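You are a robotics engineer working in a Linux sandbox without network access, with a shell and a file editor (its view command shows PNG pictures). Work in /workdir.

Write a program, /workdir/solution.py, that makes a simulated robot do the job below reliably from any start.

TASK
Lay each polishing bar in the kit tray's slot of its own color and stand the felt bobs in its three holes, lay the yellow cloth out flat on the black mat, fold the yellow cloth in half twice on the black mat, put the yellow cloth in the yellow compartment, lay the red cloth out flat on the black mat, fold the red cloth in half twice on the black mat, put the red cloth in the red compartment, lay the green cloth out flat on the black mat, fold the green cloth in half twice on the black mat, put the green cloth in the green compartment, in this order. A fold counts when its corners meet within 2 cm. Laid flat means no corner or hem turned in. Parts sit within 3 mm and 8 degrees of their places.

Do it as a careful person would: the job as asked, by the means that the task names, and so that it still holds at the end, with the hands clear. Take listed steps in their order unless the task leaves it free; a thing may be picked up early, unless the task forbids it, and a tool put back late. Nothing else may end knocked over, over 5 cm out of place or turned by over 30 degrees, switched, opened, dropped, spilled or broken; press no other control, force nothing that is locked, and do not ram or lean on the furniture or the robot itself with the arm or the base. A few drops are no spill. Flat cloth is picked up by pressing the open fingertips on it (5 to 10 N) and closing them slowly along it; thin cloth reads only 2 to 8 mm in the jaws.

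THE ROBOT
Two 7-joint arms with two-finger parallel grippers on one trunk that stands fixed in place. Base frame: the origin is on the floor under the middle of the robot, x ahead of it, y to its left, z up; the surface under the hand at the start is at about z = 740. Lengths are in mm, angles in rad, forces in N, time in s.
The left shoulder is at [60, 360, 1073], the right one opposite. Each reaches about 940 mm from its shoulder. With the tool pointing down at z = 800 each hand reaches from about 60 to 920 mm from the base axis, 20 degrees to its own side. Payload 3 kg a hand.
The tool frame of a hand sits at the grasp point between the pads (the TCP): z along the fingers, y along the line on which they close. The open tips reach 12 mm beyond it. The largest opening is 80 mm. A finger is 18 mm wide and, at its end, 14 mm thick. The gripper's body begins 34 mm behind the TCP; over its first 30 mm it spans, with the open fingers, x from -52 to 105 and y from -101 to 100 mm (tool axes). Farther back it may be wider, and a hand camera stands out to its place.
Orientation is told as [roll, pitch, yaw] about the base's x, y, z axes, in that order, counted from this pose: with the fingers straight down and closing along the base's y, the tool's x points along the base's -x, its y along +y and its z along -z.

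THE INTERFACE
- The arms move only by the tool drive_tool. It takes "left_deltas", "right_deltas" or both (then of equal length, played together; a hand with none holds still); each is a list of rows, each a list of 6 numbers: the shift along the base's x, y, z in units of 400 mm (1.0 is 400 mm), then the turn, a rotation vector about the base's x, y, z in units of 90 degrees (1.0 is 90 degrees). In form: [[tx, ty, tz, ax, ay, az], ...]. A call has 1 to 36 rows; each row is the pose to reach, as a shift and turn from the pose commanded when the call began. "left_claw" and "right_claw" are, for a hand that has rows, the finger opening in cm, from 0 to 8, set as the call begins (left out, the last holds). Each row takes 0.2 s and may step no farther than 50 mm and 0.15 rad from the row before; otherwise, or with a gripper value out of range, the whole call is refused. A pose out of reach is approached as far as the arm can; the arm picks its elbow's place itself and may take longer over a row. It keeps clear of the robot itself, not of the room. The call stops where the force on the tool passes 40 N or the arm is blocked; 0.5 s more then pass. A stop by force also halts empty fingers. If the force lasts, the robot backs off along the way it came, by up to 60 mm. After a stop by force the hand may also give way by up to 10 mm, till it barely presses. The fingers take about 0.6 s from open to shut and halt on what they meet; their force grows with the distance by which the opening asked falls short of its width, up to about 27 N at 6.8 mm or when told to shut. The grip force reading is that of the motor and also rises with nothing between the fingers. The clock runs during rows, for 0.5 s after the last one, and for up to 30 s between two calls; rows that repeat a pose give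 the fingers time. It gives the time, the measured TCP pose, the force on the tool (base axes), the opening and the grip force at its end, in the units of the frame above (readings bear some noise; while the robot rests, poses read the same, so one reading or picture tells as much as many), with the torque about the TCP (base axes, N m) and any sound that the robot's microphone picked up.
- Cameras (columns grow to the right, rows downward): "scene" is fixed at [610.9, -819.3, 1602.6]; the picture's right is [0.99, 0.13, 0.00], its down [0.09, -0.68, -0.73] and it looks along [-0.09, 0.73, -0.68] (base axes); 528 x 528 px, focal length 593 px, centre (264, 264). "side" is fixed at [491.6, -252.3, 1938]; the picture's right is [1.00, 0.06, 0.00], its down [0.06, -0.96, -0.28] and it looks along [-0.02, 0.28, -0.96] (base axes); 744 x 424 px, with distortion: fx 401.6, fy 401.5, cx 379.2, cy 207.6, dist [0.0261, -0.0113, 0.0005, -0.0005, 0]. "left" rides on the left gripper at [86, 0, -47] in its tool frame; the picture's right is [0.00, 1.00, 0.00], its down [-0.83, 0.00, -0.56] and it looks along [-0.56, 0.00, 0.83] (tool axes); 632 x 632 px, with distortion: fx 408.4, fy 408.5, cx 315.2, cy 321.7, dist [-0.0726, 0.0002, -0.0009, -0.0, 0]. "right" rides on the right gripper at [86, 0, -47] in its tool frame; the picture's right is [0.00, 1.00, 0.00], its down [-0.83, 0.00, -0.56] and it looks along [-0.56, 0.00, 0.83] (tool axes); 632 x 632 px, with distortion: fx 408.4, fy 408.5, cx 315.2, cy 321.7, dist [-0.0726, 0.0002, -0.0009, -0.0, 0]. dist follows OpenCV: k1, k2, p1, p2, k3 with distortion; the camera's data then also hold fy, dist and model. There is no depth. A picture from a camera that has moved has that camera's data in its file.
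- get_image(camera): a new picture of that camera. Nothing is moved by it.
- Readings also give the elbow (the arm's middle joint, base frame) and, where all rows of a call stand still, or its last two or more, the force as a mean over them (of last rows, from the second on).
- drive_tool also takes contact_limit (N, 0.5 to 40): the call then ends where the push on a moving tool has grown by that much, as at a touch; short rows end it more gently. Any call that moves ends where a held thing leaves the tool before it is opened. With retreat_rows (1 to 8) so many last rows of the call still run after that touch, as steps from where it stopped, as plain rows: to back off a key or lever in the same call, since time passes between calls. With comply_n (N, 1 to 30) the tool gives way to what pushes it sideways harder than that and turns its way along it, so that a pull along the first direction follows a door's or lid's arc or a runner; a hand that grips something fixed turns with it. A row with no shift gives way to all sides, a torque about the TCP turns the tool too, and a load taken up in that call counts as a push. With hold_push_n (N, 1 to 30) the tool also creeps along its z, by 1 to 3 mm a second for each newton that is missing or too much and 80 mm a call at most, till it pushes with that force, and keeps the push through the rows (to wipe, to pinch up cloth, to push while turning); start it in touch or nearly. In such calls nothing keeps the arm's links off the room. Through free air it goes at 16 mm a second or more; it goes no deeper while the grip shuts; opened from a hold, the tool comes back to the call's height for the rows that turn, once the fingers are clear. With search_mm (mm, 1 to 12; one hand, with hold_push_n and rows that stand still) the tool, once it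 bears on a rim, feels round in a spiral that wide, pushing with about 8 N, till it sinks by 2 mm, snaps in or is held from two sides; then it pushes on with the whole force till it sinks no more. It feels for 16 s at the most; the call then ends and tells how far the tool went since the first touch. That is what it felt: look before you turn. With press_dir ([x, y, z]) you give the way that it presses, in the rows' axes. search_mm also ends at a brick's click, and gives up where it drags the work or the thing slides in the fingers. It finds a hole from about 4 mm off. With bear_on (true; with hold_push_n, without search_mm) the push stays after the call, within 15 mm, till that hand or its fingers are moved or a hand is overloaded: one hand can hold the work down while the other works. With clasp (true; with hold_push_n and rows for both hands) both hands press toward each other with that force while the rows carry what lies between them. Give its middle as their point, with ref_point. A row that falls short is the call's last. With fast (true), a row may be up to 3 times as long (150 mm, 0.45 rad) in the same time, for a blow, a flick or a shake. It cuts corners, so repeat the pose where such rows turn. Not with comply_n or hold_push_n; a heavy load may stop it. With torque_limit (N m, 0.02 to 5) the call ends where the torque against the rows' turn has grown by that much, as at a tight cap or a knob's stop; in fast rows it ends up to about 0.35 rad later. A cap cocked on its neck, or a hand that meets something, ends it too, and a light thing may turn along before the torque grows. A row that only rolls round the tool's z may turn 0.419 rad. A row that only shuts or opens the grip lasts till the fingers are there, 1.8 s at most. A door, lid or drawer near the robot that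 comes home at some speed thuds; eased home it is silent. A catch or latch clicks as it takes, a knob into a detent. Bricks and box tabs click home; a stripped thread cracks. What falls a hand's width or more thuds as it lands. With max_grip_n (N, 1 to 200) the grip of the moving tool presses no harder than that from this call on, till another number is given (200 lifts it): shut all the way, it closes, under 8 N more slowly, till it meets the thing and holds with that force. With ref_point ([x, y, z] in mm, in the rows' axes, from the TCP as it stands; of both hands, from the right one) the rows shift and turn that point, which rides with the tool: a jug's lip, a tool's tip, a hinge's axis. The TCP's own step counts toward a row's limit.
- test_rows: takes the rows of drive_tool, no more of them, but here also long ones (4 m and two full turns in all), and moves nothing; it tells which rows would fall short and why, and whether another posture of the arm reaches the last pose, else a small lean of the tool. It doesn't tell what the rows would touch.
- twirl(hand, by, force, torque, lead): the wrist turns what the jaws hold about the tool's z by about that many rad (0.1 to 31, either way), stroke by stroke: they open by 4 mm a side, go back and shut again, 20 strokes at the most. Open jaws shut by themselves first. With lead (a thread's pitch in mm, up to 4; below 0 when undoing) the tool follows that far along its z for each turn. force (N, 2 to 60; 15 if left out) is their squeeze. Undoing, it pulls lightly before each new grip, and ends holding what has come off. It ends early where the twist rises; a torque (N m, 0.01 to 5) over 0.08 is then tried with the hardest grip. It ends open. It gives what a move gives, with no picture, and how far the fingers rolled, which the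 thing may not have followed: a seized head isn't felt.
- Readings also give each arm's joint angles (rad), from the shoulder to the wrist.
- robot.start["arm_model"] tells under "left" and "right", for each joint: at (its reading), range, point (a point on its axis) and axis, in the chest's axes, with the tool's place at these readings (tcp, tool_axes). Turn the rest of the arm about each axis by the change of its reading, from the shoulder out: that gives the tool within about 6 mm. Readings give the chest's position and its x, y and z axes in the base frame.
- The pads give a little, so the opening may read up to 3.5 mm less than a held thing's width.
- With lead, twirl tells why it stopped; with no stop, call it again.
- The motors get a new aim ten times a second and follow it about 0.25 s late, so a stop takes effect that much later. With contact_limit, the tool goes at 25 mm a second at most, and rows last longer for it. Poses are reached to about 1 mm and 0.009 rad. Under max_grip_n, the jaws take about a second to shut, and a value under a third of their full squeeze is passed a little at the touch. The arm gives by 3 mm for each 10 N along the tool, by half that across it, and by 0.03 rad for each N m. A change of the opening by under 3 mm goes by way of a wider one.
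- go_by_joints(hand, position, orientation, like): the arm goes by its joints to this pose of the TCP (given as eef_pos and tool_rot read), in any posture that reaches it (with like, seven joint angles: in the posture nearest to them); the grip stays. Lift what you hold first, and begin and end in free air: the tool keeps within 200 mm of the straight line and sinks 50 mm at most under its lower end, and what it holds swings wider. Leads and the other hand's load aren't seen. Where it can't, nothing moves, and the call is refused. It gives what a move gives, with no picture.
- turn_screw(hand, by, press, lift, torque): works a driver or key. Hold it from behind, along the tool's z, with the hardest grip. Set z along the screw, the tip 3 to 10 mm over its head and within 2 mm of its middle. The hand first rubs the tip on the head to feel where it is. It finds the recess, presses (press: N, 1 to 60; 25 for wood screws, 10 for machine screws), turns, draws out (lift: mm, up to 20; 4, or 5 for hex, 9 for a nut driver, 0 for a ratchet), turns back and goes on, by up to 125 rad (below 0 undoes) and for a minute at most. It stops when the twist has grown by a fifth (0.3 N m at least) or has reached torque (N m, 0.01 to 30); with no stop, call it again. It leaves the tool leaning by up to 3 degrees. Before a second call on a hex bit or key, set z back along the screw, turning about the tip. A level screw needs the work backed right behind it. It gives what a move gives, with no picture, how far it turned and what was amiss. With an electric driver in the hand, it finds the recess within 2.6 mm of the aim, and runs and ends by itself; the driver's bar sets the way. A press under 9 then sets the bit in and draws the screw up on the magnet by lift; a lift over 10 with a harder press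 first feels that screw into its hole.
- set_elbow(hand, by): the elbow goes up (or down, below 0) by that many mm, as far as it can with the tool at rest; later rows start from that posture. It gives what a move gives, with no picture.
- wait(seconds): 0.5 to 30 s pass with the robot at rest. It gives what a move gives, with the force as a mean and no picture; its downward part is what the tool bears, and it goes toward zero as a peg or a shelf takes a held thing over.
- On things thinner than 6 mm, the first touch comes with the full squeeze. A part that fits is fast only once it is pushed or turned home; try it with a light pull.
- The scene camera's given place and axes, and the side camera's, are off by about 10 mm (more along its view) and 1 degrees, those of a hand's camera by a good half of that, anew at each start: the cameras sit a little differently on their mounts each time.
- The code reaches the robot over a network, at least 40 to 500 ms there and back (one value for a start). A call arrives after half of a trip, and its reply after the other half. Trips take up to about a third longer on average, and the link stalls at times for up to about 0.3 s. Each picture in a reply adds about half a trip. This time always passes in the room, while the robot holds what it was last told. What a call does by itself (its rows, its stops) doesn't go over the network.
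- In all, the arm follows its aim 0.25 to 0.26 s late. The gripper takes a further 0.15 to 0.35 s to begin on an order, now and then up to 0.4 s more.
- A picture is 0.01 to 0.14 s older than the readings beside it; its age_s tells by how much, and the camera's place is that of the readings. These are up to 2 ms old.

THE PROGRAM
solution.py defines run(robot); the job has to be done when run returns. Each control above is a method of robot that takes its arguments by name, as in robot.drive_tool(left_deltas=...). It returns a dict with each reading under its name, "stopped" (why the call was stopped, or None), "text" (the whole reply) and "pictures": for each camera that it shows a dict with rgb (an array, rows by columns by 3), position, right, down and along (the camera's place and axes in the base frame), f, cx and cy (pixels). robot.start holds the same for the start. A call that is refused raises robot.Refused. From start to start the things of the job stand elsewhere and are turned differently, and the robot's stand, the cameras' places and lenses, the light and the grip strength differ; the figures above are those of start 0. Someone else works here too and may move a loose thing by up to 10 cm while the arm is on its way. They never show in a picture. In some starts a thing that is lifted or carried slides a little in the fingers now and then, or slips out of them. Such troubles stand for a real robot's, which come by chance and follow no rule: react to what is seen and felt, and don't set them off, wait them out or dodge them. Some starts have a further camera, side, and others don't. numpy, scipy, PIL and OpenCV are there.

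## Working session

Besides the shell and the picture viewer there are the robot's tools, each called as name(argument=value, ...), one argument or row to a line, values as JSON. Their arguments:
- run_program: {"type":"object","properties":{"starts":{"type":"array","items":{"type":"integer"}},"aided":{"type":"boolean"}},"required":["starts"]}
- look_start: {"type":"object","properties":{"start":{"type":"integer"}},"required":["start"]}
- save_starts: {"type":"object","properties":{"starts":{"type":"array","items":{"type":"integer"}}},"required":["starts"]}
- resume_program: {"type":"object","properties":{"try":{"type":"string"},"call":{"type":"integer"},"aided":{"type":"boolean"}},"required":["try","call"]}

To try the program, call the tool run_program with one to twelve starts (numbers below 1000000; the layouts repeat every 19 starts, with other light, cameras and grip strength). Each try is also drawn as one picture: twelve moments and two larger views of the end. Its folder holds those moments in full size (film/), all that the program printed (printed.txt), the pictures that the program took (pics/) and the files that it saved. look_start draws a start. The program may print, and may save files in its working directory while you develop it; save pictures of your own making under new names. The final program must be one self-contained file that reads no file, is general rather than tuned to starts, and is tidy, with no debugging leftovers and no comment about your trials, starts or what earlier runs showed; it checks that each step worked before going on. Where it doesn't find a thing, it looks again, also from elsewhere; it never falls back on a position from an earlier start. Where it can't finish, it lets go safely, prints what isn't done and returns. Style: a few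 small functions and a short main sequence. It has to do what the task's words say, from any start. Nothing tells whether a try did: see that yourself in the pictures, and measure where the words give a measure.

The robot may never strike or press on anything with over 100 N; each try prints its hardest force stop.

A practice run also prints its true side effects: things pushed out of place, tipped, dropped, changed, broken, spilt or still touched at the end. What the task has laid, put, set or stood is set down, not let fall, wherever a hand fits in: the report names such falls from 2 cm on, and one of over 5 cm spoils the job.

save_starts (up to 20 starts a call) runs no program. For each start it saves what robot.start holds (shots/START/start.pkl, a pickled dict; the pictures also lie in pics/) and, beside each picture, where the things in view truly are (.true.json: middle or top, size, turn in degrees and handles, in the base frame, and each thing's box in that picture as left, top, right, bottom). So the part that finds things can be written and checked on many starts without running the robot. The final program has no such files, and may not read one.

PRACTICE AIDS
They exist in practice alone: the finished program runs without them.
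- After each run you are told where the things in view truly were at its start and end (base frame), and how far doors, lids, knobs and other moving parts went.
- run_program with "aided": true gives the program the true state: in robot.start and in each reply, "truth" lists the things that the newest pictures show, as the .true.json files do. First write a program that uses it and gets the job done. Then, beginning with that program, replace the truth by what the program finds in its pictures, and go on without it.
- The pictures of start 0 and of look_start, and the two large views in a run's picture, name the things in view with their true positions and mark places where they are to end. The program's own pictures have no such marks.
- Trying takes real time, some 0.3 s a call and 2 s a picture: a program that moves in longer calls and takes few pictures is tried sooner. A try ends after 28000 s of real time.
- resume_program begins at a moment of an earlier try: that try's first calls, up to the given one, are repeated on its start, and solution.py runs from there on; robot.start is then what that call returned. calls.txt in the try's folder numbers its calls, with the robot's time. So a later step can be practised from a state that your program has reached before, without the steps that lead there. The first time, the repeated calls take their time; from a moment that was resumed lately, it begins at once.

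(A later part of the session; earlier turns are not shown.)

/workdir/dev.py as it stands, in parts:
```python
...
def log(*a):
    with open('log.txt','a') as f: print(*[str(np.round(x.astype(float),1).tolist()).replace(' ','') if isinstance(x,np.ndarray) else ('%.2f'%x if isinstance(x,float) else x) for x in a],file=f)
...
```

```bash
cd /workdir && cat > tmp/cl.py <<'E'
import glob,re,sys
out=[]
for f in sorted(glob.glob(f'runs/{sys.argv[1]}_start*/log.txt')):
    L=open(f).read().split('\n'); o=''; v=''; mat=[eval(l.split()[1]) for l in L if l.startswith('mat ')][0]; on=False
    for l in L:
        if l.startswith('VARIANT'): v=' '.join(l.split()[1:])
        if 'clamp_crease' in l and ' T[' in l:
            if not on: o=''; on=True
            p=eval(re.search(r' r(\[[^\]]*\])',l)[1]); F=eval(re.search(r' F(\[[^\]]*\])',l)[1]); T=eval(re.search(r' T(\[[^\]]*\])',l)[1])
            o+=' %.1f/%d/%+03d%s'%(p[2]-750,F[2],T[0],'!' if 'stopped' in l else '')
        if l.startswith('CLAMP'): o+=' CL'+l.split()[1][:-1]
        if l.startswith('HANGW'): out.append((float(l.split()[1]),f[5:-8].replace('_start',':'),v[0]+v[v.index(' '):],o)); on=False
for r in sorted(out): print(*r)
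E
python3 tmp/cl.py '02[67]'; grep -h "bare_lower_hem/touch/press" runs/027*/log.txt | grep -o "r\[[^]]*\]" | cut -d, -f3 | tr -d ']' | sort | uniq -c | tr '\n' ' '
```

```text
2.3 026:3 g 1.20 52  7.0/4/-15 7.1/6/-14 7.0/4/-09 7.2/4/-07 7.4/3/+02 7.1/3/+07 7.9/4/+04 7.9/3/+06 CL2.3
2.5 026:6 r 1.20 52  7.2/4/-10 6.9/4/-09 7.1/3/-04 6.9/3/-03 7.1/3/+01 7.2/4/-02 7.5/4/+03 7.6/4/+05 CL8.2 CL2.5
2.6 026:15 r 2.00 44  6.7/4/-08 6.9/4/-06 6.9/3/+01 7.0/4/-04 7.0/4/-04 7.4/1/-04! 7.2/4/+00 7.1/6/+02 CL2.6
2.7 027:0 r 56  6.8/4/-15 6.8/4/-09 7.0/3/-05 7.1/4/-03 7.0/4/-06 7.0/4/-04 7.3/5/-01 7.5/4/+03 CL4.3
2.8 026:0 r 1.20 44  7.0/4/-11 7.0/4/-05 7.2/5/-08 7.2/4/-06 7.0/5/-05 7.5/3/+00 7.1/4/-01 7.1/4/-01 CL9.0 CL5.8
2.9 026:17 y 2.00 44  6.6/6/-07 6.9/4/-03 6.9/5/-04 7.0/4/-08 7.1/4/+00 7.4/2/+04! 7.2/2/+04 7.8/4/+03 CL3.8
2.9 027:1 r 52  7.0/4/-05 6.7/2/-04 6.9/4/+00 7.0/4/+00 6.8/3/+01 6.9/4/-02 7.2/5/+05 7.3/4/+06 CL3.3
2.9 027:5 g 52  6.8/4/-05 6.6/3/-10 6.9/3/-01 6.7/3/-05 6.9/4/-02 7.5/5/+01 7.9/2/+01! 8.0/2/-04 CL2.9
3.0 026:2 r 1.20 52  7.1/4/-10 7.0/4/-05 7.1/4/-08 7.3/3/+01 7.3/3/+00 7.2/4/-03 7.4/4/-02 7.5/3/+01 CL3.6
3.0 027:4 y 56  6.8/3/-12 6.8/3/-05 6.9/6/-09 6.8/2/-04 6.9/5/+03 7.1/4/+00 7.2/4/+03 7.4/4/+05 CL3.0
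3.0 027:5 g 56  6.8/3/+00 6.7/4/-08 6.7/4/-04 7.1/3/-01 7.1/3/+00 7.1/4/-02 7.2/4/+02 7.1/4/+03 CL3.0
3.1 027:11 y 56  6.6/4/-11 6.7/3/-06 6.9/4/-07 6.9/4/-02 6.7/4/-07 7.2/3/-01 7.4/0/+00! 7.3/2/-01 CL3.1
3.2 027:11 y 52  6.8/5/-09 6.7/3/-07 6.7/5/-11 6.8/3/+00 7.1/4/-02 7.0/4/+01 7.2/4/+03 7.1/4/+04 CL3.2
3.6 026:5 y 2.00 44  6.7/4/-03 6.8/4/-09 6.8/3/-09 6.9/5/-06 6.9/3/-03 7.4/7/+13 7.0/4/+01 7.3/5/+07 CL9.1 CL3.9
4.0 026:4 r 2.00 52  7.2/3/-15 6.9/3/-08 6.8/3/-04 7.0/4/-04 6.8/5/-08 6.9/4/-02 7.1/4/+01 6.9/4/+01 CL4.0
5.6 026:10 r 2.00 52  6.7/4/-03 6.7/4/+00 6.6/4/-06 6.9/3/+00 6.9/3/-04 6.8/6/-03 7.1/4/+00 7.2/5/+05 CL5.6
5.6 027:16 y 52  6.6/5/-13 6.7/4/-05 6.8/4/-04 6.8/4/-05 6.8/3/-04 7.0/4/-03 7.0/4/-02 7.1/3/+03 CL5.6
5.8 027:0 r 52  6.6/6/-04 6.9/4/-08 6.9/4/+03 7.0/3/-04 6.9/5/-04 6.8/4/+03 7.1/3/-03 7.1/4/+11 CL7.8 CL5.8
5.8 027:1 r 52  6.6/5/-13 6.8/5/-09 6.7/4/-04 6.9/3/-04 6.9/4/-01 6.8/4/+01 7.0/5/+03 6.9/4/+01 CL5.9
6.1 027:13 y 52  6.5/3/-08 6.8/4/-08 6.9/3/-01 6.8/5/-02 6.8/3/-02 6.8/4/-03 7.2/2/+01 7.2/4/+03 CL6.2
6.2 026:1 y 2.00 52  6.4/4/-12 6.7/4/-04 6.7/4/-04 6.6/5/-05 6.9/4/-03 6.7/4/-04 7.1/4/+03 7.1/4/+06 CL6.3
6.3 026:0 g 2.00 52  6.8/6/-03 7.1/2/-05 6.7/3/-01 6.9/5/-04 7.1/5/-03 6.8/5/+01 7.0/3/-02 7.3/3/+00 CL8.2 CL6.3
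6.6 027:0 y 56  6.5/6/-22 6.6/6/-14 7.0/3/-07 6.8/3/-05 6.9/4/-01 7.1/2/+01 7.0/3/-02 7.5/5/+02 CL7.0
6.6 027:15 y 52  6.6/6/-04 6.9/4/-07 7.0/3/-05 6.9/3/-01 6.8/4/-04 7.0/5/-04 7.0/4/+03 7.2/4/+01 CL6.7
7.0 027:13 r 56  6.9/4/-13 6.9/3/-10 6.9/4/-06 6.7/4/-06 6.8/3/-03 6.7/4/-01 7.2/4/-04 7.2/4/-01 CL7.4
7.2 027:9 g 56  6.7/3/-11 6.8/4/-09 6.6/3/-03 6.7/5/+02 7.0/3/-02 6.9/3/-02 7.2/4/+00 7.0/4/+03 CL7.4
9.8 026:8 r 2.00 44  6.6/5/-15 6.9/3/-06 6.9/2/-04 6.9/4/-05 6.9/4/+00 7.3/6/+26 7.2/4/+06 7.3/3/+10 CL10.0 CL10.2 CL9.9
11.6 026:4 g 2.00 44  6.6/6/-12 7.0/4/-05 6.7/5/-06 6.9/4/+01 7.2/4/-04 7.1/4/+00 7.5/6/+12 7.6/4/+12 CL12.4 CL11.9 CL11.9
      2 757.0       5 757.1       6 757.2       9 757.3       3 757.4       1 757.5 
```

```bash
cd /workdir && ls && cat build.sh && cat src/a_core.py src/b_mat.py
```

```text
__pycache__
base.py
build.sh
dev.py
exp
mont.py
off.py
old
pics
py
runs
shots
solution.py
src
start0
tmp
#!/bin/bash
# build.sh EXPERIMENT.py -> solution.py with dev helpers;  build.sh -> final
cd /workdir
if [ -z "$1" ]; then cat src/[a-z]_*.py | grep -v -E '^\s*(log|peek)\(' > solution.py; else cat src/[a-z]_*.py dev.py "$1" > solution.py; fi
python3 -m py_compile solution.py && wc -l solution.py
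"""Pack a polishing kit: bars into slots, bobs into holes, three cloths spread, folded and put away."""
from collections import namedtuple
from itertools import combinations, product

import cv2
import numpy as np
from scipy.ndimage import gaussian_filter1d, map_coordinates
from scipy.optimize import least_squares
from scipy.signal import find_peaks
from scipy.spatial.distance import cdist
from scipy.spatial.transform import Rotation
from scipy.stats import siegelslopes

PI = np.pi
HANDS = ("left", "right")
SIDE = {"left": 1, "right": -1}
OTHER = {"left": "right", "right": "left"}
UP = np.array([0.0, 0.0, 1.0])
TIP = 12.0  # the fingertips reach this far beyond the TCP
COLOURS = {  # ranges of hue and saturation
    "white": (-120, 240, 0.0, 0.24), "blue": (200, 235, 0.3, 1.0), "brown": (11, 26, 0.35, 1.0),
    "yellow": (38.5, 66, 0.58, 1.0), "red": (-25, 10.5, 0.35, 1.0), "green": (100, 160, 0.22, 1.0),
}


class Trouble(Exception):
    """A step did not work."""


# ---------------------------------------------------------------- geometry

def vec(*values):
    return np.array(values, float)


def at(point, z):
    return vec(point[0], point[1], z)


def norm(v):
    return float(np.linalg.norm(v))


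def unit(v):
    return v / max(norm(v), 1e-9)


def heading(angle):
    return vec(np.cos(angle), np.sin(angle), 0)


def bearing(v):
    return float(np.arctan2(v[1], v[0]))


def wrap(angle, period=2 * PI, about=0.0):
    return (angle - about + period / 2) % period - period / 2 + about


def spin(rotvec):
    return Rotation.from_rotvec(rotvec).as_matrix()


def tool(yaw=0.0, pitch=0.0, roll=0.0):
    """Tool axes as columns; with no angles the fingers point down and close along y."""
    return Rotation.from_euler("xyz", [roll, pitch, yaw]).as_matrix() @ np.diag([-1.0, 1.0, -1.0])


def outward(hand, turn=0.0, pitch=0.0):
    """Tool axes with the camera on the hand's own side; pitch -pi/2 points it at the other hand."""
    return tool(-SIDE[hand] * PI / 2 + turn, pitch)


# ---------------------------------------------------------------- pictures

class Picture:
    """A hand camera's picture with its corrected pose and neutral colours."""

    def __init__(self, data, place, mount, gains):
        self.rgb = data["rgb"].astype(np.float32) * gains.astype(np.float32)
        self.lens = np.array([[data["f"], 0, data["cx"]], [0, data.get("fy", data["f"]), data["cy"]], [0, 0, 1.0]])
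        self.dist = np.array(data.get("dist", np.zeros(5)), float)
        axes = np.column_stack([data["right"], data["down"], data["along"]])
        self.given = place, Rotation.from_matrix(axes).as_matrix()
        self.remount(mount)

    def remount(self, mount):
        self.eye = self.given[0] + self.given[1] @ mount[:3]
        self.axes = self.given[1] @ spin(mount[3:])

    def project(self, points):
        local = (np.asarray(points, float) - self.eye) @ self.axes
        depth = np.maximum(local[..., 2], 1e-3)
        x, y = np.clip(local[..., 0] / depth, -1.5, 1.5), np.clip(local[..., 1] / depth, -1.5, 1.5)
        k1, k2, p1, p2, k3 = self.dist
        r2 = x * x + y * y
        radial = 1 + r2 * (k1 + r2 * (k2 + r2 * k3))
        u = x * radial + 2 * p1 * x * y + p2 * (r2 + 2 * x * x)
        v = y * radial + 2 * p2 * x * y + p1 * (r2 + 2 * y * y)
        return np.stack([u, v], -1) * np.diag(self.lens)[:2] + self.lens[:2, 2]

    def rays(self, pixels):
        flat = cv2.undistortPoints(np.asarray(pixels, float).reshape(-1, 1, 2), self.lens, self.dist)[:, 0]
        rays = np.column_stack([flat, np.ones(len(flat))]) @ self.axes.T
        return rays / np.linalg.norm(rays, axis=1, keepdims=True)

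    def on_plane(self, pixels, z):
        rays = self.rays(pixels)
        return self.eye + rays * ((z - self.eye[2]) / rays[:, 2])[:, None]

    def sees(self, points, margin=2):
        pixels = self.project(points)
        return np.all((pixels > margin) & (pixels < vec(*self.rgb.shape[1::-1]) - 1 - margin), axis=-1)

    def sample(self, points):
        """Colours at a grid of points; black where the picture does not reach."""
        pixels = self.project(points).astype(np.float32)
        return cv2.remap(self.rgb, pixels[..., 0], pixels[..., 1], cv2.INTER_LINEAR)


class Plan:
    """A picture redrawn as seen from above, for things at the height of middle; rows run along x."""

    def __init__(self, picture, middle, reach, cell=1.0):
        self.corner, self.cell = middle - vec(reach, reach, 0), cell
        steps = np.arange(0, 2 * reach, cell)
        self.points = self.corner + np.stack(np.meshgrid(steps, steps, [0.0], indexing="ij"), -1)[:, :, 0]
        self.rgb = picture.sample(self.points)
        self.seen = picture.sees(self.points)

    def place(self, pixels):
        """Base coordinates of (column, row) pixels."""
        pixels = np.asarray(pixels, float)
        return self.corner + self.cell * np.stack([pixels[..., 1], pixels[..., 0], 0 * pixels[..., 0]], -1)


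def coloured(rgb, colour):
    """Brightness where the picture has this colour, zero elsewhere."""
    hue, saturation, value = cv2.split(cv2.cvtColor(cv2.GaussianBlur(rgb, (0, 0), 0.8), cv2.COLOR_RGB2HSV))
    hue = wrap(hue, 360, 60)
    first, last, palest, deepest = COLOURS[colour]
    return value * ((first <= hue) & (hue <= last) & (palest <= saturation) & (saturation <= deepest) & (value > 14))


def patches(mask, least=20):
    """The connected parts of a mask, largest first."""
    count, labels, stats, _ = cv2.connectedComponentsWithStats(mask.astype(np.uint8))
    order = sorted(range(1, count), key=lambda i: -stats[i, cv2.CC_STAT_AREA])
    return [labels == i for i in order if stats[i, cv2.CC_STAT_AREA] >= least]


def outline(mask):
    contours, _ = cv2.findContours(mask.astype(np.uint8), cv2.RETR_EXTERNAL, cv2.CHAIN_APPROX_NONE)
    return max(contours, key=len)[:, 0].astype(float)


def grown(mask, size):
    return cv2.dilate(mask.astype(np.uint8), cv2.getStructuringElement(cv2.MORPH_ELLIPSE, (size | 1, size | 1))) > 0


def opened(mask, size):
    return grown(~grown(~mask, size), size)


def box_round(points):
    """Middle, length, width and bearing of the smallest rectangle round points on a level."""
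    (x, y), (a, b), degrees = cv2.minAreaRect(points[:, :2].astype(np.float32))
    return vec(x, y, points[0, 2]), max(a, b), min(a, b), wrap(np.radians(degrees + (a < b) * 90), PI)


def faces(plan, colour, length, width, slack):
    """Middle and bearing of each evenly lit face of this colour and size, brightest first."""
    light, found = coloured(plan.rgb, colour), []
    peaks = cv2.GaussianBlur(light, (0, 0), 2.5 / plan.cell)
    for _ in range(25):
        spot = np.unravel_index(peaks.argmax(), peaks.shape)
        if peaks[spot] < 45:
            break
        for share in (0.88, 0.8):
            labels = cv2.connectedComponents(opened(light > share * peaks[spot], 5).astype(np.uint8))[1]
            face = (labels == labels[spot]) & (labels > 0)
            if face.any():
                middle, long, short, yaw = box_round(plan.place(outline(face)))
                full = face.sum() * plan.cell ** 2 > 0.7 * long * short
                if full and max(abs(long - length), abs(short - width)) < slack:
                    found.append((middle, yaw))
                    break
        face[spot] = True
        peaks[grown(face, int(12 / plan.cell))] = 0
    return found


def meeting(eyes, rays):
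    """The point nearest to all the rays, and its greatest distance from one of them."""
    across = [np.eye(3) - np.outer(ray, ray) for ray in rays]
    point = np.linalg.lstsq(sum(across), sum(a @ eye for a, eye in zip(across, eyes)), rcond=None)[0]
    return point, max(norm(a @ (point - eye)) for a, eye in zip(across, eyes))


# ---------------------------------------------------------------- the robot

class Rig:
    """The robot, driven by poses in the base frame, with calibrated hand cameras."""

    def __init__(self, robot):
        self.robot, self.state = robot, robot.start
        self.mount = {hand: np.zeros(6) for hand in HANDS}
        self.gains = {hand: np.ones(3) for hand in HANDS}
        self.camera, self.tray = {}, None
        for hand in HANDS:
            data, axes = robot.start["pictures"][hand], self.axes(hand)
            self.camera[hand] = (data["position"] - self.tcp(hand)) @ axes, data["along"] @ axes

    def tcp(self, hand):
        return vec(*self.state[hand + "_eef_pos"])

    def axes(self, hand):
        return tool(*self.state[hand + "_tool_rot"][::-1])

    def width(self, hand):
        return self.state[hand + "_width"]

    def look(self, hand):
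        place = self.tcp(hand) + self.axes(hand) @ self.camera[hand][0]
        return Picture(self.robot.get_image(camera=hand)["pictures"][hand], place, self.mount[hand], self.gains[hand])

    def viewpoint(self, hand, target, distance, axes):
        """The tool pose from which the hand's camera looks at target."""
        place, along = self.camera[hand]
        return target - axes @ (place + distance * along), axes

    def drive(self, rows, jaws=None, **options):
        """One call with rows of (shift in mm, turn in rad); tells why it was stopped, if it was."""
        for hand, steps in rows.items():
            options[hand + "_deltas"] = (np.array(steps, float) / np.repeat([400, PI / 2], 3)).tolist()
            if jaws is not None:
                options[hand + "_claw"] = jaws / 10
        try:
            self.state = self.robot.drive_tool(**options)
        except self.robot.Refused as refusal:
            raise Trouble(f"a move was refused: {refusal}") from refusal
        return self.state["stopped"]

    def stay(self, hands, rows=1, **options):
        return self.drive({hand: np.zeros((rows, 6)) for hand in hands}, **options)

    def follow(self, ways, step=45.0, ease=False, rest=0, **options):
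        """Take each hand through its (point, axes) stations in step with the other; axes may be None."""
        paths = self.interpolate(ways, step, ease, rest)
        bases = {hand: (self.tcp(hand), self.axes(hand)) for hand in ways}
        for first in range(0, max(map(len, paths.values())), 36):
            parts = {hand: path[first:first + 36] for hand, path in paths.items()}
            rows = {hand: [[*(point - bases[hand][0]), *Rotation.from_matrix(axes @ bases[hand][1].T).as_rotvec()]
                           for point, axes in part] for hand, part in parts.items()}
            if self.drive(rows, **options):
                break
            bases = {hand: part[-1] for hand, part in parts.items()}
        return self.state["stopped"]

    def interpolate(self, ways, step, ease, rest):
        count, legs = max(map(len, ways.values())), {}
        for hand, way in ways.items():
            point, axes, legs[hand] = self.tcp(hand), self.axes(hand), []
            for goal, goal_axes in list(way) + [way[-1]] * (count - len(way)):
                goal_axes = axes if goal_axes is None else goal_axes
                legs[hand].append((point, axes, goal - point, Rotation.from_matrix(goal_axes @ axes.T).as_rotvec()))
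                point, axes = goal, goal_axes
        cost = np.max([[max(norm(leg[2]) / step, norm(leg[3]) / 0.14, 1e-6) for leg in legs[hand]] for hand in ways], 0)
        ticks = np.arange(int(np.ceil(cost.sum())) + 4 * ease)
        speed = np.minimum(np.minimum(ticks + 1, len(ticks) - ticks), 5 if ease else 1)
        progress = np.interp(np.cumsum(speed) / speed.sum() * cost.sum(), np.r_[0, np.cumsum(cost)], range(count + 1))
        paths = {hand: [] for hand in ways}
        for part in np.r_[progress, [count] * rest]:
            index = min(int(part), count - 1)
            for hand in ways:
                point, axes, shift, turn = legs[hand][index]
                paths[hand].append((point + (part - index) * shift, spin((part - index) * turn) @ axes))
        return paths

    def move(self, ways, **options):
        """Like follow, for free air: being stopped is trouble."""
        if self.follow(ways, **options):
            raise Trouble(self.state["stopped"])

    def go(self, hand, point, axes=None, **options):
        self.move({hand: [(point, axes)]}, **options)


# ---------------------------------------------------------------- the mat and the cameras

MAT, MAT_THICK = 300.0, 3.0
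EDGE_BLUR = 0.8  # a dark thing looks smaller than it is, and so this much farther away
CALIBRATION_VIEWS = ((0.0, 0.3, 400), (1.3, -0.05, 400), (2.3, 0.25, 370), (3.2, 0.6, 340))  # yaw, pitch, distance


def rest_pose(hand):
    return vec(430, SIDE[hand] * 430, 1060), outward(hand)


def rough_mat(picture, z):
    """Middle and bearing of the dark square of the mat's size, or None."""
    plan = Plan(picture, at(picture.eye + picture.axes[:, 2] * (picture.eye[2] - z), z), 450, 2.0)
    grey = cv2.GaussianBlur(plan.rgb.max(axis=2), (0, 0), 1)
    for level in np.percentile(grey[plan.seen], [20, 30, 40, 15, 50, 10]):
        for part in patches(opened(plan.seen & (grey < 1.25 * level), 11), 0.75 * (MAT / 2) ** 2):
            middle, length, width, yaw = box_round(plan.place(outline(part)))
            if max(abs(length - MAT), abs(width - MAT)) < 20:
                return middle, wrap(yaw, PI / 2)
    return None


def mat_edge(picture, middle, bearing_out):
    """Two pixels on the side of the mat that faces that way, or None."""
    out, along = heading(bearing_out), heading(bearing_out + PI / 2)
    across, places = np.arange(-40, 40, 0.25), np.linspace(-0.42, 0.42, 41) * MAT
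    points = middle + np.outer(places, along)[:, None] + np.outer(across + MAT / 2, out)
    grey = np.mean([picture.sample(points + along * shift).mean(axis=2) for shift in (-2, 0, 2)], axis=0)
    light = gaussian_filter1d(grey, 4, axis=1) > 1.25 * np.median(grey[:, :40], axis=1, keepdims=True)
    slope, columns = gaussian_filter1d(grey, 3, axis=1, order=1) ** 3, np.arange(len(across))
    best = (slope * (np.abs(columns - light.argmax(axis=1)[:, None]) < 10)).argmax(axis=1)
    weight = np.maximum(slope, 1e-9) * (np.abs(columns - best[:, None]) <= 6)
    edge = weight @ across / weight.sum(axis=1)
    rise, offset = siegelslopes(edge, places)
    good = light.any(axis=1) & (np.abs(edge - offset - rise * places) < 0.4)
    if good.sum() < 18:
        return None
    ends = places[good][[0, -1]]
    line = np.polyval(np.polyfit(places[good], edge[good], 1), ends)
    return picture.project(middle + np.outer(ends, along) + np.outer(line + MAT / 2, out))


def fit_mounts(pictures, middle, yaw):
    """Each camera's offset on its mount and the mat's pose that agree with all pictures."""
    spread, shake = np.repeat([5, 0.01], 3), 0.001
    views = [(index, picture) for index, hand in enumerate(HANDS) for picture in pictures[hand]]
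    edges = [[mat_edge(picture, middle, yaw + side * PI / 2) for side in range(4)] for _, picture in views]

    def misfit(x):
        mounts, shakes, errors = x[4:16].reshape(2, 6) * spread, x[16:].reshape(-1, 3) * shake, []
        for (index, picture), own, sides in zip(views, shakes, edges):
            picture.remount(mounts[index] + np.r_[0, 0, 0, own])
            for side, pixels in enumerate(sides):
                out = heading(x[3] / 100 + side * PI / 2)
                foot_shows = (picture.eye - middle) @ out > MAT / 2
                if pixels is not None:
                    errors.extend((picture.on_plane(pixels, x[2] - MAT_THICK * foot_shows) - x[:3]) @ out - MAT / 2)
        return np.r_[errors, 0.15 * x[4:]]

    first = np.r_[middle, yaw * 100, np.zeros(12 + 3 * len(views))]
    fit = least_squares(misfit, least_squares(misfit, first).x, loss="soft_l1", f_scale=0.4)
    errors = np.abs(fit.fun[:4 - len(first)])
    if len(errors) < 6 * len(views) or np.median(errors) > 0.4:
        raise Trouble("the cameras do not agree on the mat")
    return dict(zip(HANDS, fit.x[4:16].reshape(2, 6) * spread)), fit.x[:3], fit.x[3] / 100


def find_mat(rig):
    for y in (180, 330, 30):
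        rig.go("left", *rig.viewpoint("left", vec(480, y, 743), 480, tool(0, 0.45)), jaws=80, rest=1)
        found = rough_mat(rig.look("left"), 743)
        if found:
            return found
    raise Trouble("the mat is not in sight")


def calibrate(rig):
    """Find the mat, and from several views of it where the cameras sit and how they tint."""
    rig.move({hand: [(at(rig.tcp(hand), 1060), None), rest_pose(hand)] for hand in HANDS}, jaws=80)
    middle, yaw = find_mat(rig)
    pictures = {hand: [] for hand in HANDS}
    for hand in HANDS:
        for turn, pitch, distance in CALIBRATION_VIEWS:
            rig.go(hand, *rig.viewpoint(hand, middle, distance, tool(-SIDE[hand] * turn, pitch)), rest=2)
            pictures[hand].append(rig.look(hand))
        rig.go(hand, *rest_pose(hand))
        tint = np.median([np.median(Plan(p, middle, 100, 4.0).rgb, axis=(0, 1)) for p in pictures[hand]], axis=0)
        rig.gains[hand] = tint.mean() / tint
    rig.mount, middle, _ = fit_mounts(pictures, middle, yaw)
    return middle + EDGE_BLUR * UP
```

```bash
cd /workdir && cat src/c_parts.py
```

```text
# ---------------------------------------------------------------- getting about

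REST_JOINTS = vec(-0.1, -0.5, 0, 2.6, 0, 1.1, -1.7)
SURVEY = ((0, 0, 380, 0), (-110, 0, 380, 2.9), (0, 0, 480, 0), (-60, 170, 450, 0), (-60, -170, 450, 0),
          (-200, 0, 450, 0), (-200, 250, 450, 0), (-100, -400, 450, 0))  # dx, dy, distance, yaw


def overreach(hand, point):
    """How far beyond the easy reach of an upright tool a point on the table lies."""
    return np.linalg.norm(point[..., :2] - vec(60, SIDE[hand] * 360), axis=-1) - 780


def park(rig, hand):
    """Send a hand to its rest and untwist its arm."""
    point, axes = rest_pose(hand)
    if norm(rig.tcp(hand) - point) > 10:
        rig.move({hand: [(at(rig.tcp(hand), max(rig.tcp(hand)[2], 900)), None), (point, axes)]})
    if np.abs(rig.state[hand + "_joint angles"] - REST_JOINTS).max() > 0.7:
        try:
            rig.state = rig.robot.go_by_joints(hand=hand, position=point.tolist(),
                                               orientation=[0, 0, -SIDE[hand] * PI / 2], like=REST_JOINTS.tolist())
        except rig.robot.Refused:
            print(f"the {hand} arm stays as it is bent")


def travel(rig, hand, point, axes, clear=890, **options):
    """Go there by way of a height that clears everything on the table, turning the way that the wrist can."""
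    here, way = rig.tcp(hand), []
    if norm((point - here)[:2]) > 30:
        way = [(at(end, clear), turned) for end, turned in ((here, None), (point, axes)) if end[2] < clear]
    if np.ptp([wrap(bearing(-a[:, 0]), about=-SIDE[hand] * PI / 2) for a in (rig.axes(hand), axes)]) > 2.8:
        way.insert(int(here[2] < clear), (at((here + point) / 2, max(clear, (here[2] + point[2]) / 2)), outward(hand)))
    rig.move({hand: way + [(point, axes)]}, **options)


def lift(rig, hands, height):
    """Raise the hands, also where leaving the surface jolts them."""
    goals = {hand: [(rig.tcp(hand) + height * UP, None)] for hand in hands}
    for _ in range(3):
        if not rig.follow(goals, step=20):
            return


def feel_down(rig, hand, point, axes, force=3):
    """Lower the hand toward point until it touches something; gives the height reached."""
    rig.follow({hand: [(point, axes)]}, contact_limit=force, step=5)
    return rig.tcp(hand)[2]


def survey(rig, hand, near, find, what):
    """Look for something from one place after another; find takes the picture and the point looked at."""
    park(rig, OTHER[hand])
    for dx, dy, distance, yaw in SURVEY:
        target = near + vec(dx, dy, 0)
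        axes = tool(-SIDE[hand] * yaw, np.interp(target[0], [520, 720], [0.45, 0.1]))
        travel(rig, hand, *rig.viewpoint(hand, target, distance, axes), rest=1)
        found = find(rig.look(hand), target)
        if found:
            return found
    raise Trouble(f"{what} is not in sight")


# ---------------------------------------------------------------- bars and bobs

# face: length, width and slack of the top as seen; levels: its likely heights; grip: the TCP's depth below it
Kind = namedtuple("Kind", "hand face levels width height grip sink")
BAR = Kind("left", (89, 27, 5), (24, 52), 28.0, 24.0, -1.5, 11.0)
BOB = Kind("right", (16.5, 16, 3.2), (58, 82), 18.0, 52.0, 14.0, 20.0)
FALLEN_BOB = BOB._replace(face=(21, 13.5, 5), levels=(16, 44))
BAR_COLOURS = ("blue", "brown", "white")
TRAY_HEIGHT, TRAY_FLOOR = 34.0, 6.0
SLOT_PITCH, MARK_TO_SLOT, CELL = 52.0, 63.0, 166.0
CELLS = {"yellow": (-1, 0), "red": (-1, -1), "green": (0, -1)}  # counted from the cell with the slots


class Tray:
    """The kit tray, known from the coloured mark before each slot in a picture."""

    def __init__(self, picture, marks):
        self.picture, self.marks = picture, marks
        self.yaw = wrap(box_round(np.array(list(marks.values())))[3] + PI / 2, PI)
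        ahead, across, row = heading(self.yaw), heading(self.yaw + PI / 2), np.mean(list(marks.values()), axis=0)
        self.insert = row + MARK_TO_SLOT * ahead
        self.seats = {colour: self.insert + across * SLOT_PITCH * round((mark - row) @ across / SLOT_PITCH)
                      for colour, mark in marks.items()}
        self.seats.update({hole: self.insert + MARK_TO_SLOT * ahead + across * SLOT_PITCH * (hole - 1) for hole in range(3)})
        self.floors = {colour: self.insert + CELL * (i * ahead + j * across) + (TRAY_FLOOR - TRAY_HEIGHT) * UP
                       for colour, (i, j) in CELLS.items()}

    def offset(self, point):
        return (point - self.insert) @ spin(UP * self.yaw)

    def distance(self, points):
        """How far outside the tray's outline points lie."""
        return np.abs(self.offset(points)[..., :2] + CELL / 2).max(axis=-1) - CELL - 5

    def filled(self, kind, seat):
        """Whether the picture shows a part's top where that of a seated one belongs."""
        top = self.seats[seat] + (kind.height - kind.sink) * UP
        found = faces(Plan(self.picture, top, 70, 0.6), seat if kind is BAR else "white", *kind.face)
        log('  FILLED', seat, *[middle - top for middle, _ in found])
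        return any(norm(middle - top) < 2.9 for middle, _ in found)


def see_tray(picture, near):
    plan = Plan(picture, near, 200, 0.6)
    for marks in product(*([middle for middle, _ in faces(plan, colour, 25, 21, 3.5)] for colour in BAR_COLOURS)):
        gaps = sorted(norm(a - b) for a, b in combinations(marks, 2))
        if np.allclose(gaps, vec(1, 1, 2) * SLOT_PITCH, atol=2.5):
            return Tray(picture, dict(zip(BAR_COLOURS, marks)))
    return None


def find_tray(rig, hand, mat):
    rig.tray = survey(rig, hand, mat + vec(110, -250, TRAY_HEIGHT - MAT_THICK), see_tray, "the tray")
    return rig.tray


def locate(rig, kinds, colour, near, wanted, what):
    """Kind, top and bearing of the wanted parts, placed in space by two pictures; near is a point on the table."""
    hand = kinds[0].hand

    def find(first, target):
        rig.go(hand, rig.tcp(hand) - vec(0, SIDE[hand] * 130, 0), rest=1)
        second, found = rig.look(hand), []
        for kind, level in ((kind, level) for kind in kinds for level in kind.levels):
            tops = (faces(Plan(p, at(target, near[2] + level), 250, 0.8), colour, *kind.face) for p in (first, second))
            for (a, yaw), (b, other_yaw) in product(*tops):
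                top, miss = meeting([first.eye, second.eye], [unit(a - first.eye), unit(b - second.eye)])
                if abs(top[2] - a[2]) < 7 and level == kind.levels[0]:
                    top = (a + b) / 2
                if miss < 2.5 and abs(top[2] - a[2]) < 16 and wanted(kind, top):
                    log('  SEEN', what, kind.face[0], top, a, b, miss)
                    found.append((kind, top, (yaw + wrap(other_yaw, PI, yaw)) / 2))
        return found

    return survey(rig, hand, near + vec(0, SIDE[hand] * 65, kinds[0].levels[0]), find, what)


def grasp(rig, hand, point, yaw, opening, shortfall=5):
    """Lower the open fingers to point and shut them if they get there, leaning no more than the reach asks for."""
    axes = tool(yaw, -np.clip(overreach(hand, point) / 170, 0, 0.4) * np.sign(np.cos(yaw)))
    travel(rig, hand, point + 36 * UP, axes, point[2] + 80, jaws=opening, rest=2)
    reached = feel_down(rig, hand, point, axes, 5) < point[2] + shortfall
    if reached:
        rig.go(hand, rig.tcp(hand) + UP * bool(rig.state["stopped"]), jaws=0)
    if not reached or rig.width(hand) < 3:
        release(rig, hand, opening)
    return reached and rig.width(hand) < opening - 2


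def release(rig, hand, opening):
    rig.stay([hand], jaws=opening)
    lift(rig, [hand], 70)


def set_down(rig, hand, point, axes, opening):
    """Carry what the hand holds to where the TCP is about at point, and let go when it touches."""
    travel(rig, hand, point + 24 * UP, axes, step=35, rest=2)
    feel_down(rig, hand, point - 10 * UP, axes, 4)
    release(rig, hand, opening)


def lower_into(rig, kind, place, axes):
    """Lower the held part, whose foot is about at the rim when the TCP is at place, and feel it in to its full depth."""
    hand, beside = kind.hand, place + 140 / kind.width * axes[:, 1]
    for spiral in (4, 7, 12):
        rig.move({hand: [(at(rig.tcp(hand), max(rig.tcp(hand)[2], place[2] + 22)), None), (beside + 22 * UP, axes)]},
                 step=25, rest=1)
        rim = feel_down(rig, hand, beside - 12 * UP, axes, 2.5)
        if rig.width(hand) < kind.width - 6:
            raise Trouble("the part slipped out of the fingers")
        rig.move({hand: [(at(beside, rim + 4), axes), (at(place, rim + 4), axes)]}, step=5, rest=1)
        peek(rig, 'HELD')
        if feel_down(rig, hand, at(place, rim - kind.sink - 6), axes) > rim - kind.sink + 2:
            log('  sunk', rim - place[2], rim - rig.tcp(hand)[2])
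            rig.stay([hand], 2, hold_push_n=10, search_mm=spiral, press_dir=[0, 0, -1])
        log('  DEPTH', spiral, rim - place[2], at(place, rim) - rig.tcp(hand))
        if rig.tcp(hand)[2] < rim - kind.sink + 2:
            return
    raise Trouble("the part does not go in")


def seat_part(rig, mat, tray, kind, top, yaw, seat):
    """Take the held part, whose top and bearing are these, to its seat; one that does not go in is set on the mat."""
    hand, first_axes = kind.hand, rig.axes(kind.hand)
    grip = (rig.tcp(hand) - top) @ spin(UP * yaw) + kind.height * UP
    try:
        lift(rig, [hand], kind.sink + 40)
        over = tray.insert + vec(-8, 0, grip[2] + 42)
        rig.go(hand, over, spin(UP * (tray.yaw - yaw)) @ first_axes, step=35, ease=True, rest=1)
        tray = see_tray(rig.look(hand), tray.insert) or find_tray(rig, hand, mat)
        place, axes = tray.seats[seat] + spin(UP * tray.yaw) @ grip, spin(UP * (tray.yaw - yaw)) @ first_axes
        rig.go(hand, place + 42 * UP, axes, step=35)
        lower_into(rig, kind, place, axes)
    except Trouble:
        if rig.width(hand) > kind.width - 6:
            set_down(rig, hand, mat + vec(80, 0, grip[2]), spin(-UP * yaw) @ first_axes, kind.width + 9)
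        raise
    release(rig, hand, kind.width + 8)
    peek(rig, 'RESULT')
    if not find_tray(rig, hand, mat).filled(kind, seat):
        raise Trouble("the part is not in its place")


def roll_over(rig, mat, yaw):
    """Set the bar, held on its side, on the mat and roll it onto its broad face with a fingertip."""
    top = mat + vec(80, 0, BAR.width)
    set_down(rig, "left", top + 3 * UP, tool(), BAR.width + 9)
    rig.go("left", top + vec(0, 10, TIP + 6), tool(), jaws=0, rest=1)
    rig.stay(["left"], 3, hold_push_n=4)
    rig.follow({"left": [(rig.tcp("left") + vec(0, 30, 0), None)]}, step=3, hold_push_n=4)
    lift(rig, ["left"], 60)


def lay_bar(rig, mat, colour):
    tray = find_tray(rig, "left", mat)

    def no_slot_floor(_, top):
        return top[2] > tray.insert[2] or max(abs(tray.offset(top)[:2])) > CELL / 2

    _, top, yaw = locate(rig, [BAR], colour, mat + vec(220, -90, -MAT_THICK), no_slot_floor, f"the {colour} bar")[0]
    if not grasp(rig, "left", top - BAR.grip * UP, wrap(yaw, PI), BAR.width + 9):
        raise Trouble("the fingers missed the bar")
    if rig.width("left") < BAR.width - 3:
        roll_over(rig, mat, yaw)
        raise Trouble("the bar lay on its side")
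    seat_part(rig, mat, tray, BAR, top, wrap(yaw, PI), colour)


def take_standing(rig, mat, top, others):
    """Grip a standing bob with the fingers clear of its neighbours and the hand clear of the wall; gives the yaw."""
    def room(yaw):
        fingers = [top + side * 20 * heading(yaw + PI / 2) for side in (1, -1)]
        return min([28] + [norm(finger - other) for finger in fingers for other in others]) - abs(yaw)

    yaws = [yaw for yaw in (0.35, -0.35, 0.7, -0.7) if top[0] + 52 * np.cos(yaw) + 101 * abs(np.sin(yaw)) < mat[0] + 410]
    yaw = max([0.0] + yaws, key=room)
    if not grasp(rig, "right", top - BOB.grip * UP, yaw, BOB.width + 8):
        raise Trouble("the fingers missed the bob")
    return yaw


def fetch_fallen(rig, mat, top, yaw):
    """Lay a fallen bob on the mat, held across its head, across its shank or end to end, wherever the fingers fit."""
    for along, turn, opening in ((0, 0, 28), (25, 0, 20), (-25, 0, 20), (14, PI / 2, 66), (-14, PI / 2, 66)):
        if grasp(rig, "right", top + along * heading(yaw) - 9 * UP, wrap(yaw + turn, PI, 0.45), opening, 14):
            log('  FALLEN', along, turn, rig.width('right'))
            return set_down(rig, "right", mat + TIP * UP, tool(turn), opening)
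    raise Trouble("the fingers missed the fallen bob")


def lying_bob(rig, mat):
    """Middle, length and head's direction of the bob on the mat; one that stands on its head is tipped over first."""
    for _ in range(3):
        travel(rig, "left", *rig.viewpoint("left", mat, 280, outward("left", 0, 0.55)), jaws=80, rest=1)
        plan = Plan(rig.look("left"), mat + BOB.width / 2 * UP, 125, 0.5)
        grey = cv2.GaussianBlur(plan.rgb.mean(axis=2), (0, 0), 1.5)
        for part in patches(grey > 1.6 * np.median(grey), 600)[:1]:
            middle, length, _, yaw = box_round(plan.place(outline(part)))
            heavy = plan.place(np.argwhere(part).mean(axis=0)[::-1]) - middle
            log('  LYING', middle, length, yaw, heavy)
            if abs(length - BOB.height) < 8:
                return middle, length, heading(yaw) * np.sign(heavy @ heading(yaw))
            shank = at(middle, mat[2] + TIP + 34)
            travel(rig, "left", shank + vec(0, 30, 0), outward("left"), jaws=0, rest=1)
            rig.go("left", shank - vec(0, 20, 0), step=5)
    raise Trouble("no bob lies on the mat")


def set_upright(rig, mat):
    """Take the bob that lies on the mat by its shank and pass it to the right hand upright; gives its top."""
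    park(rig, "right")
    middle, length, head = lying_bob(rig, mat)
    if not grasp(rig, "left", middle - 18 * head, wrap(bearing(head), about=-1.1), 24, 9):
        raise Trouble("the fingers missed the bob on the mat")
    top = (middle + (length / 2 - 1) * head - rig.tcp("left")) @ rig.axes("left")
    lift(rig, ["left"], 120)
    rig.move({"left": [(mat + 170 * UP, outward("left")), (mat + 200 * UP, outward("left", 0, -PI / 2))]}, rest=2)
    top = rig.tcp("left") + rig.axes("left") @ (top * vec(1, 0, 1))
    rig.move({"right": [(top + vec(0, -120, 90), outward("right")), (top + 40 * UP, None)]}, jaws=36, rest=2)
    peek(rig, 'PASS')
    feel_down(rig, "right", top - BOB.grip * UP, None, 5)
    rig.stay(["right"], jaws=0)
    rig.stay(["left"], jaws=30)
    rig.go("left", rig.tcp("left") + vec(0, 120, 0))
    park(rig, "left")
    return top


def stand_bob(rig, mat, hole):
    tray, table = find_tray(rig, "right", mat), mat[2] - MAT_THICK
    placed = [tray.seats[other] for other in range(3) if tray.filled(BOB, other)]
    if any(seat is tray.seats[hole] for seat in placed):
        return

    def loose(kind, top):
        upright = top[2] > table + (76 if tray.distance(top) < 0 else 48)
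        return upright == (kind is BOB) and all(norm((top - p)[:2]) > 13 for p in placed + [tray.marks["white"]])

    bobs = locate(rig, [BOB, FALLEN_BOB], "white", at(mat + vec(270, -240, 0), table), loose, "a felt bob")
    kind, top, yaw = min(bobs, key=lambda bob: (bob[0] is BOB, bob[1][0]))
    if kind is BOB:
        yaw = take_standing(rig, mat, top, [other for _, other, _ in bobs if other is not top])
    else:
        fetch_fallen(rig, mat, top, yaw)
        top, yaw = set_upright(rig, mat), PI / 2
    seat_part(rig, mat, tray, BOB, top, yaw, hole)
```

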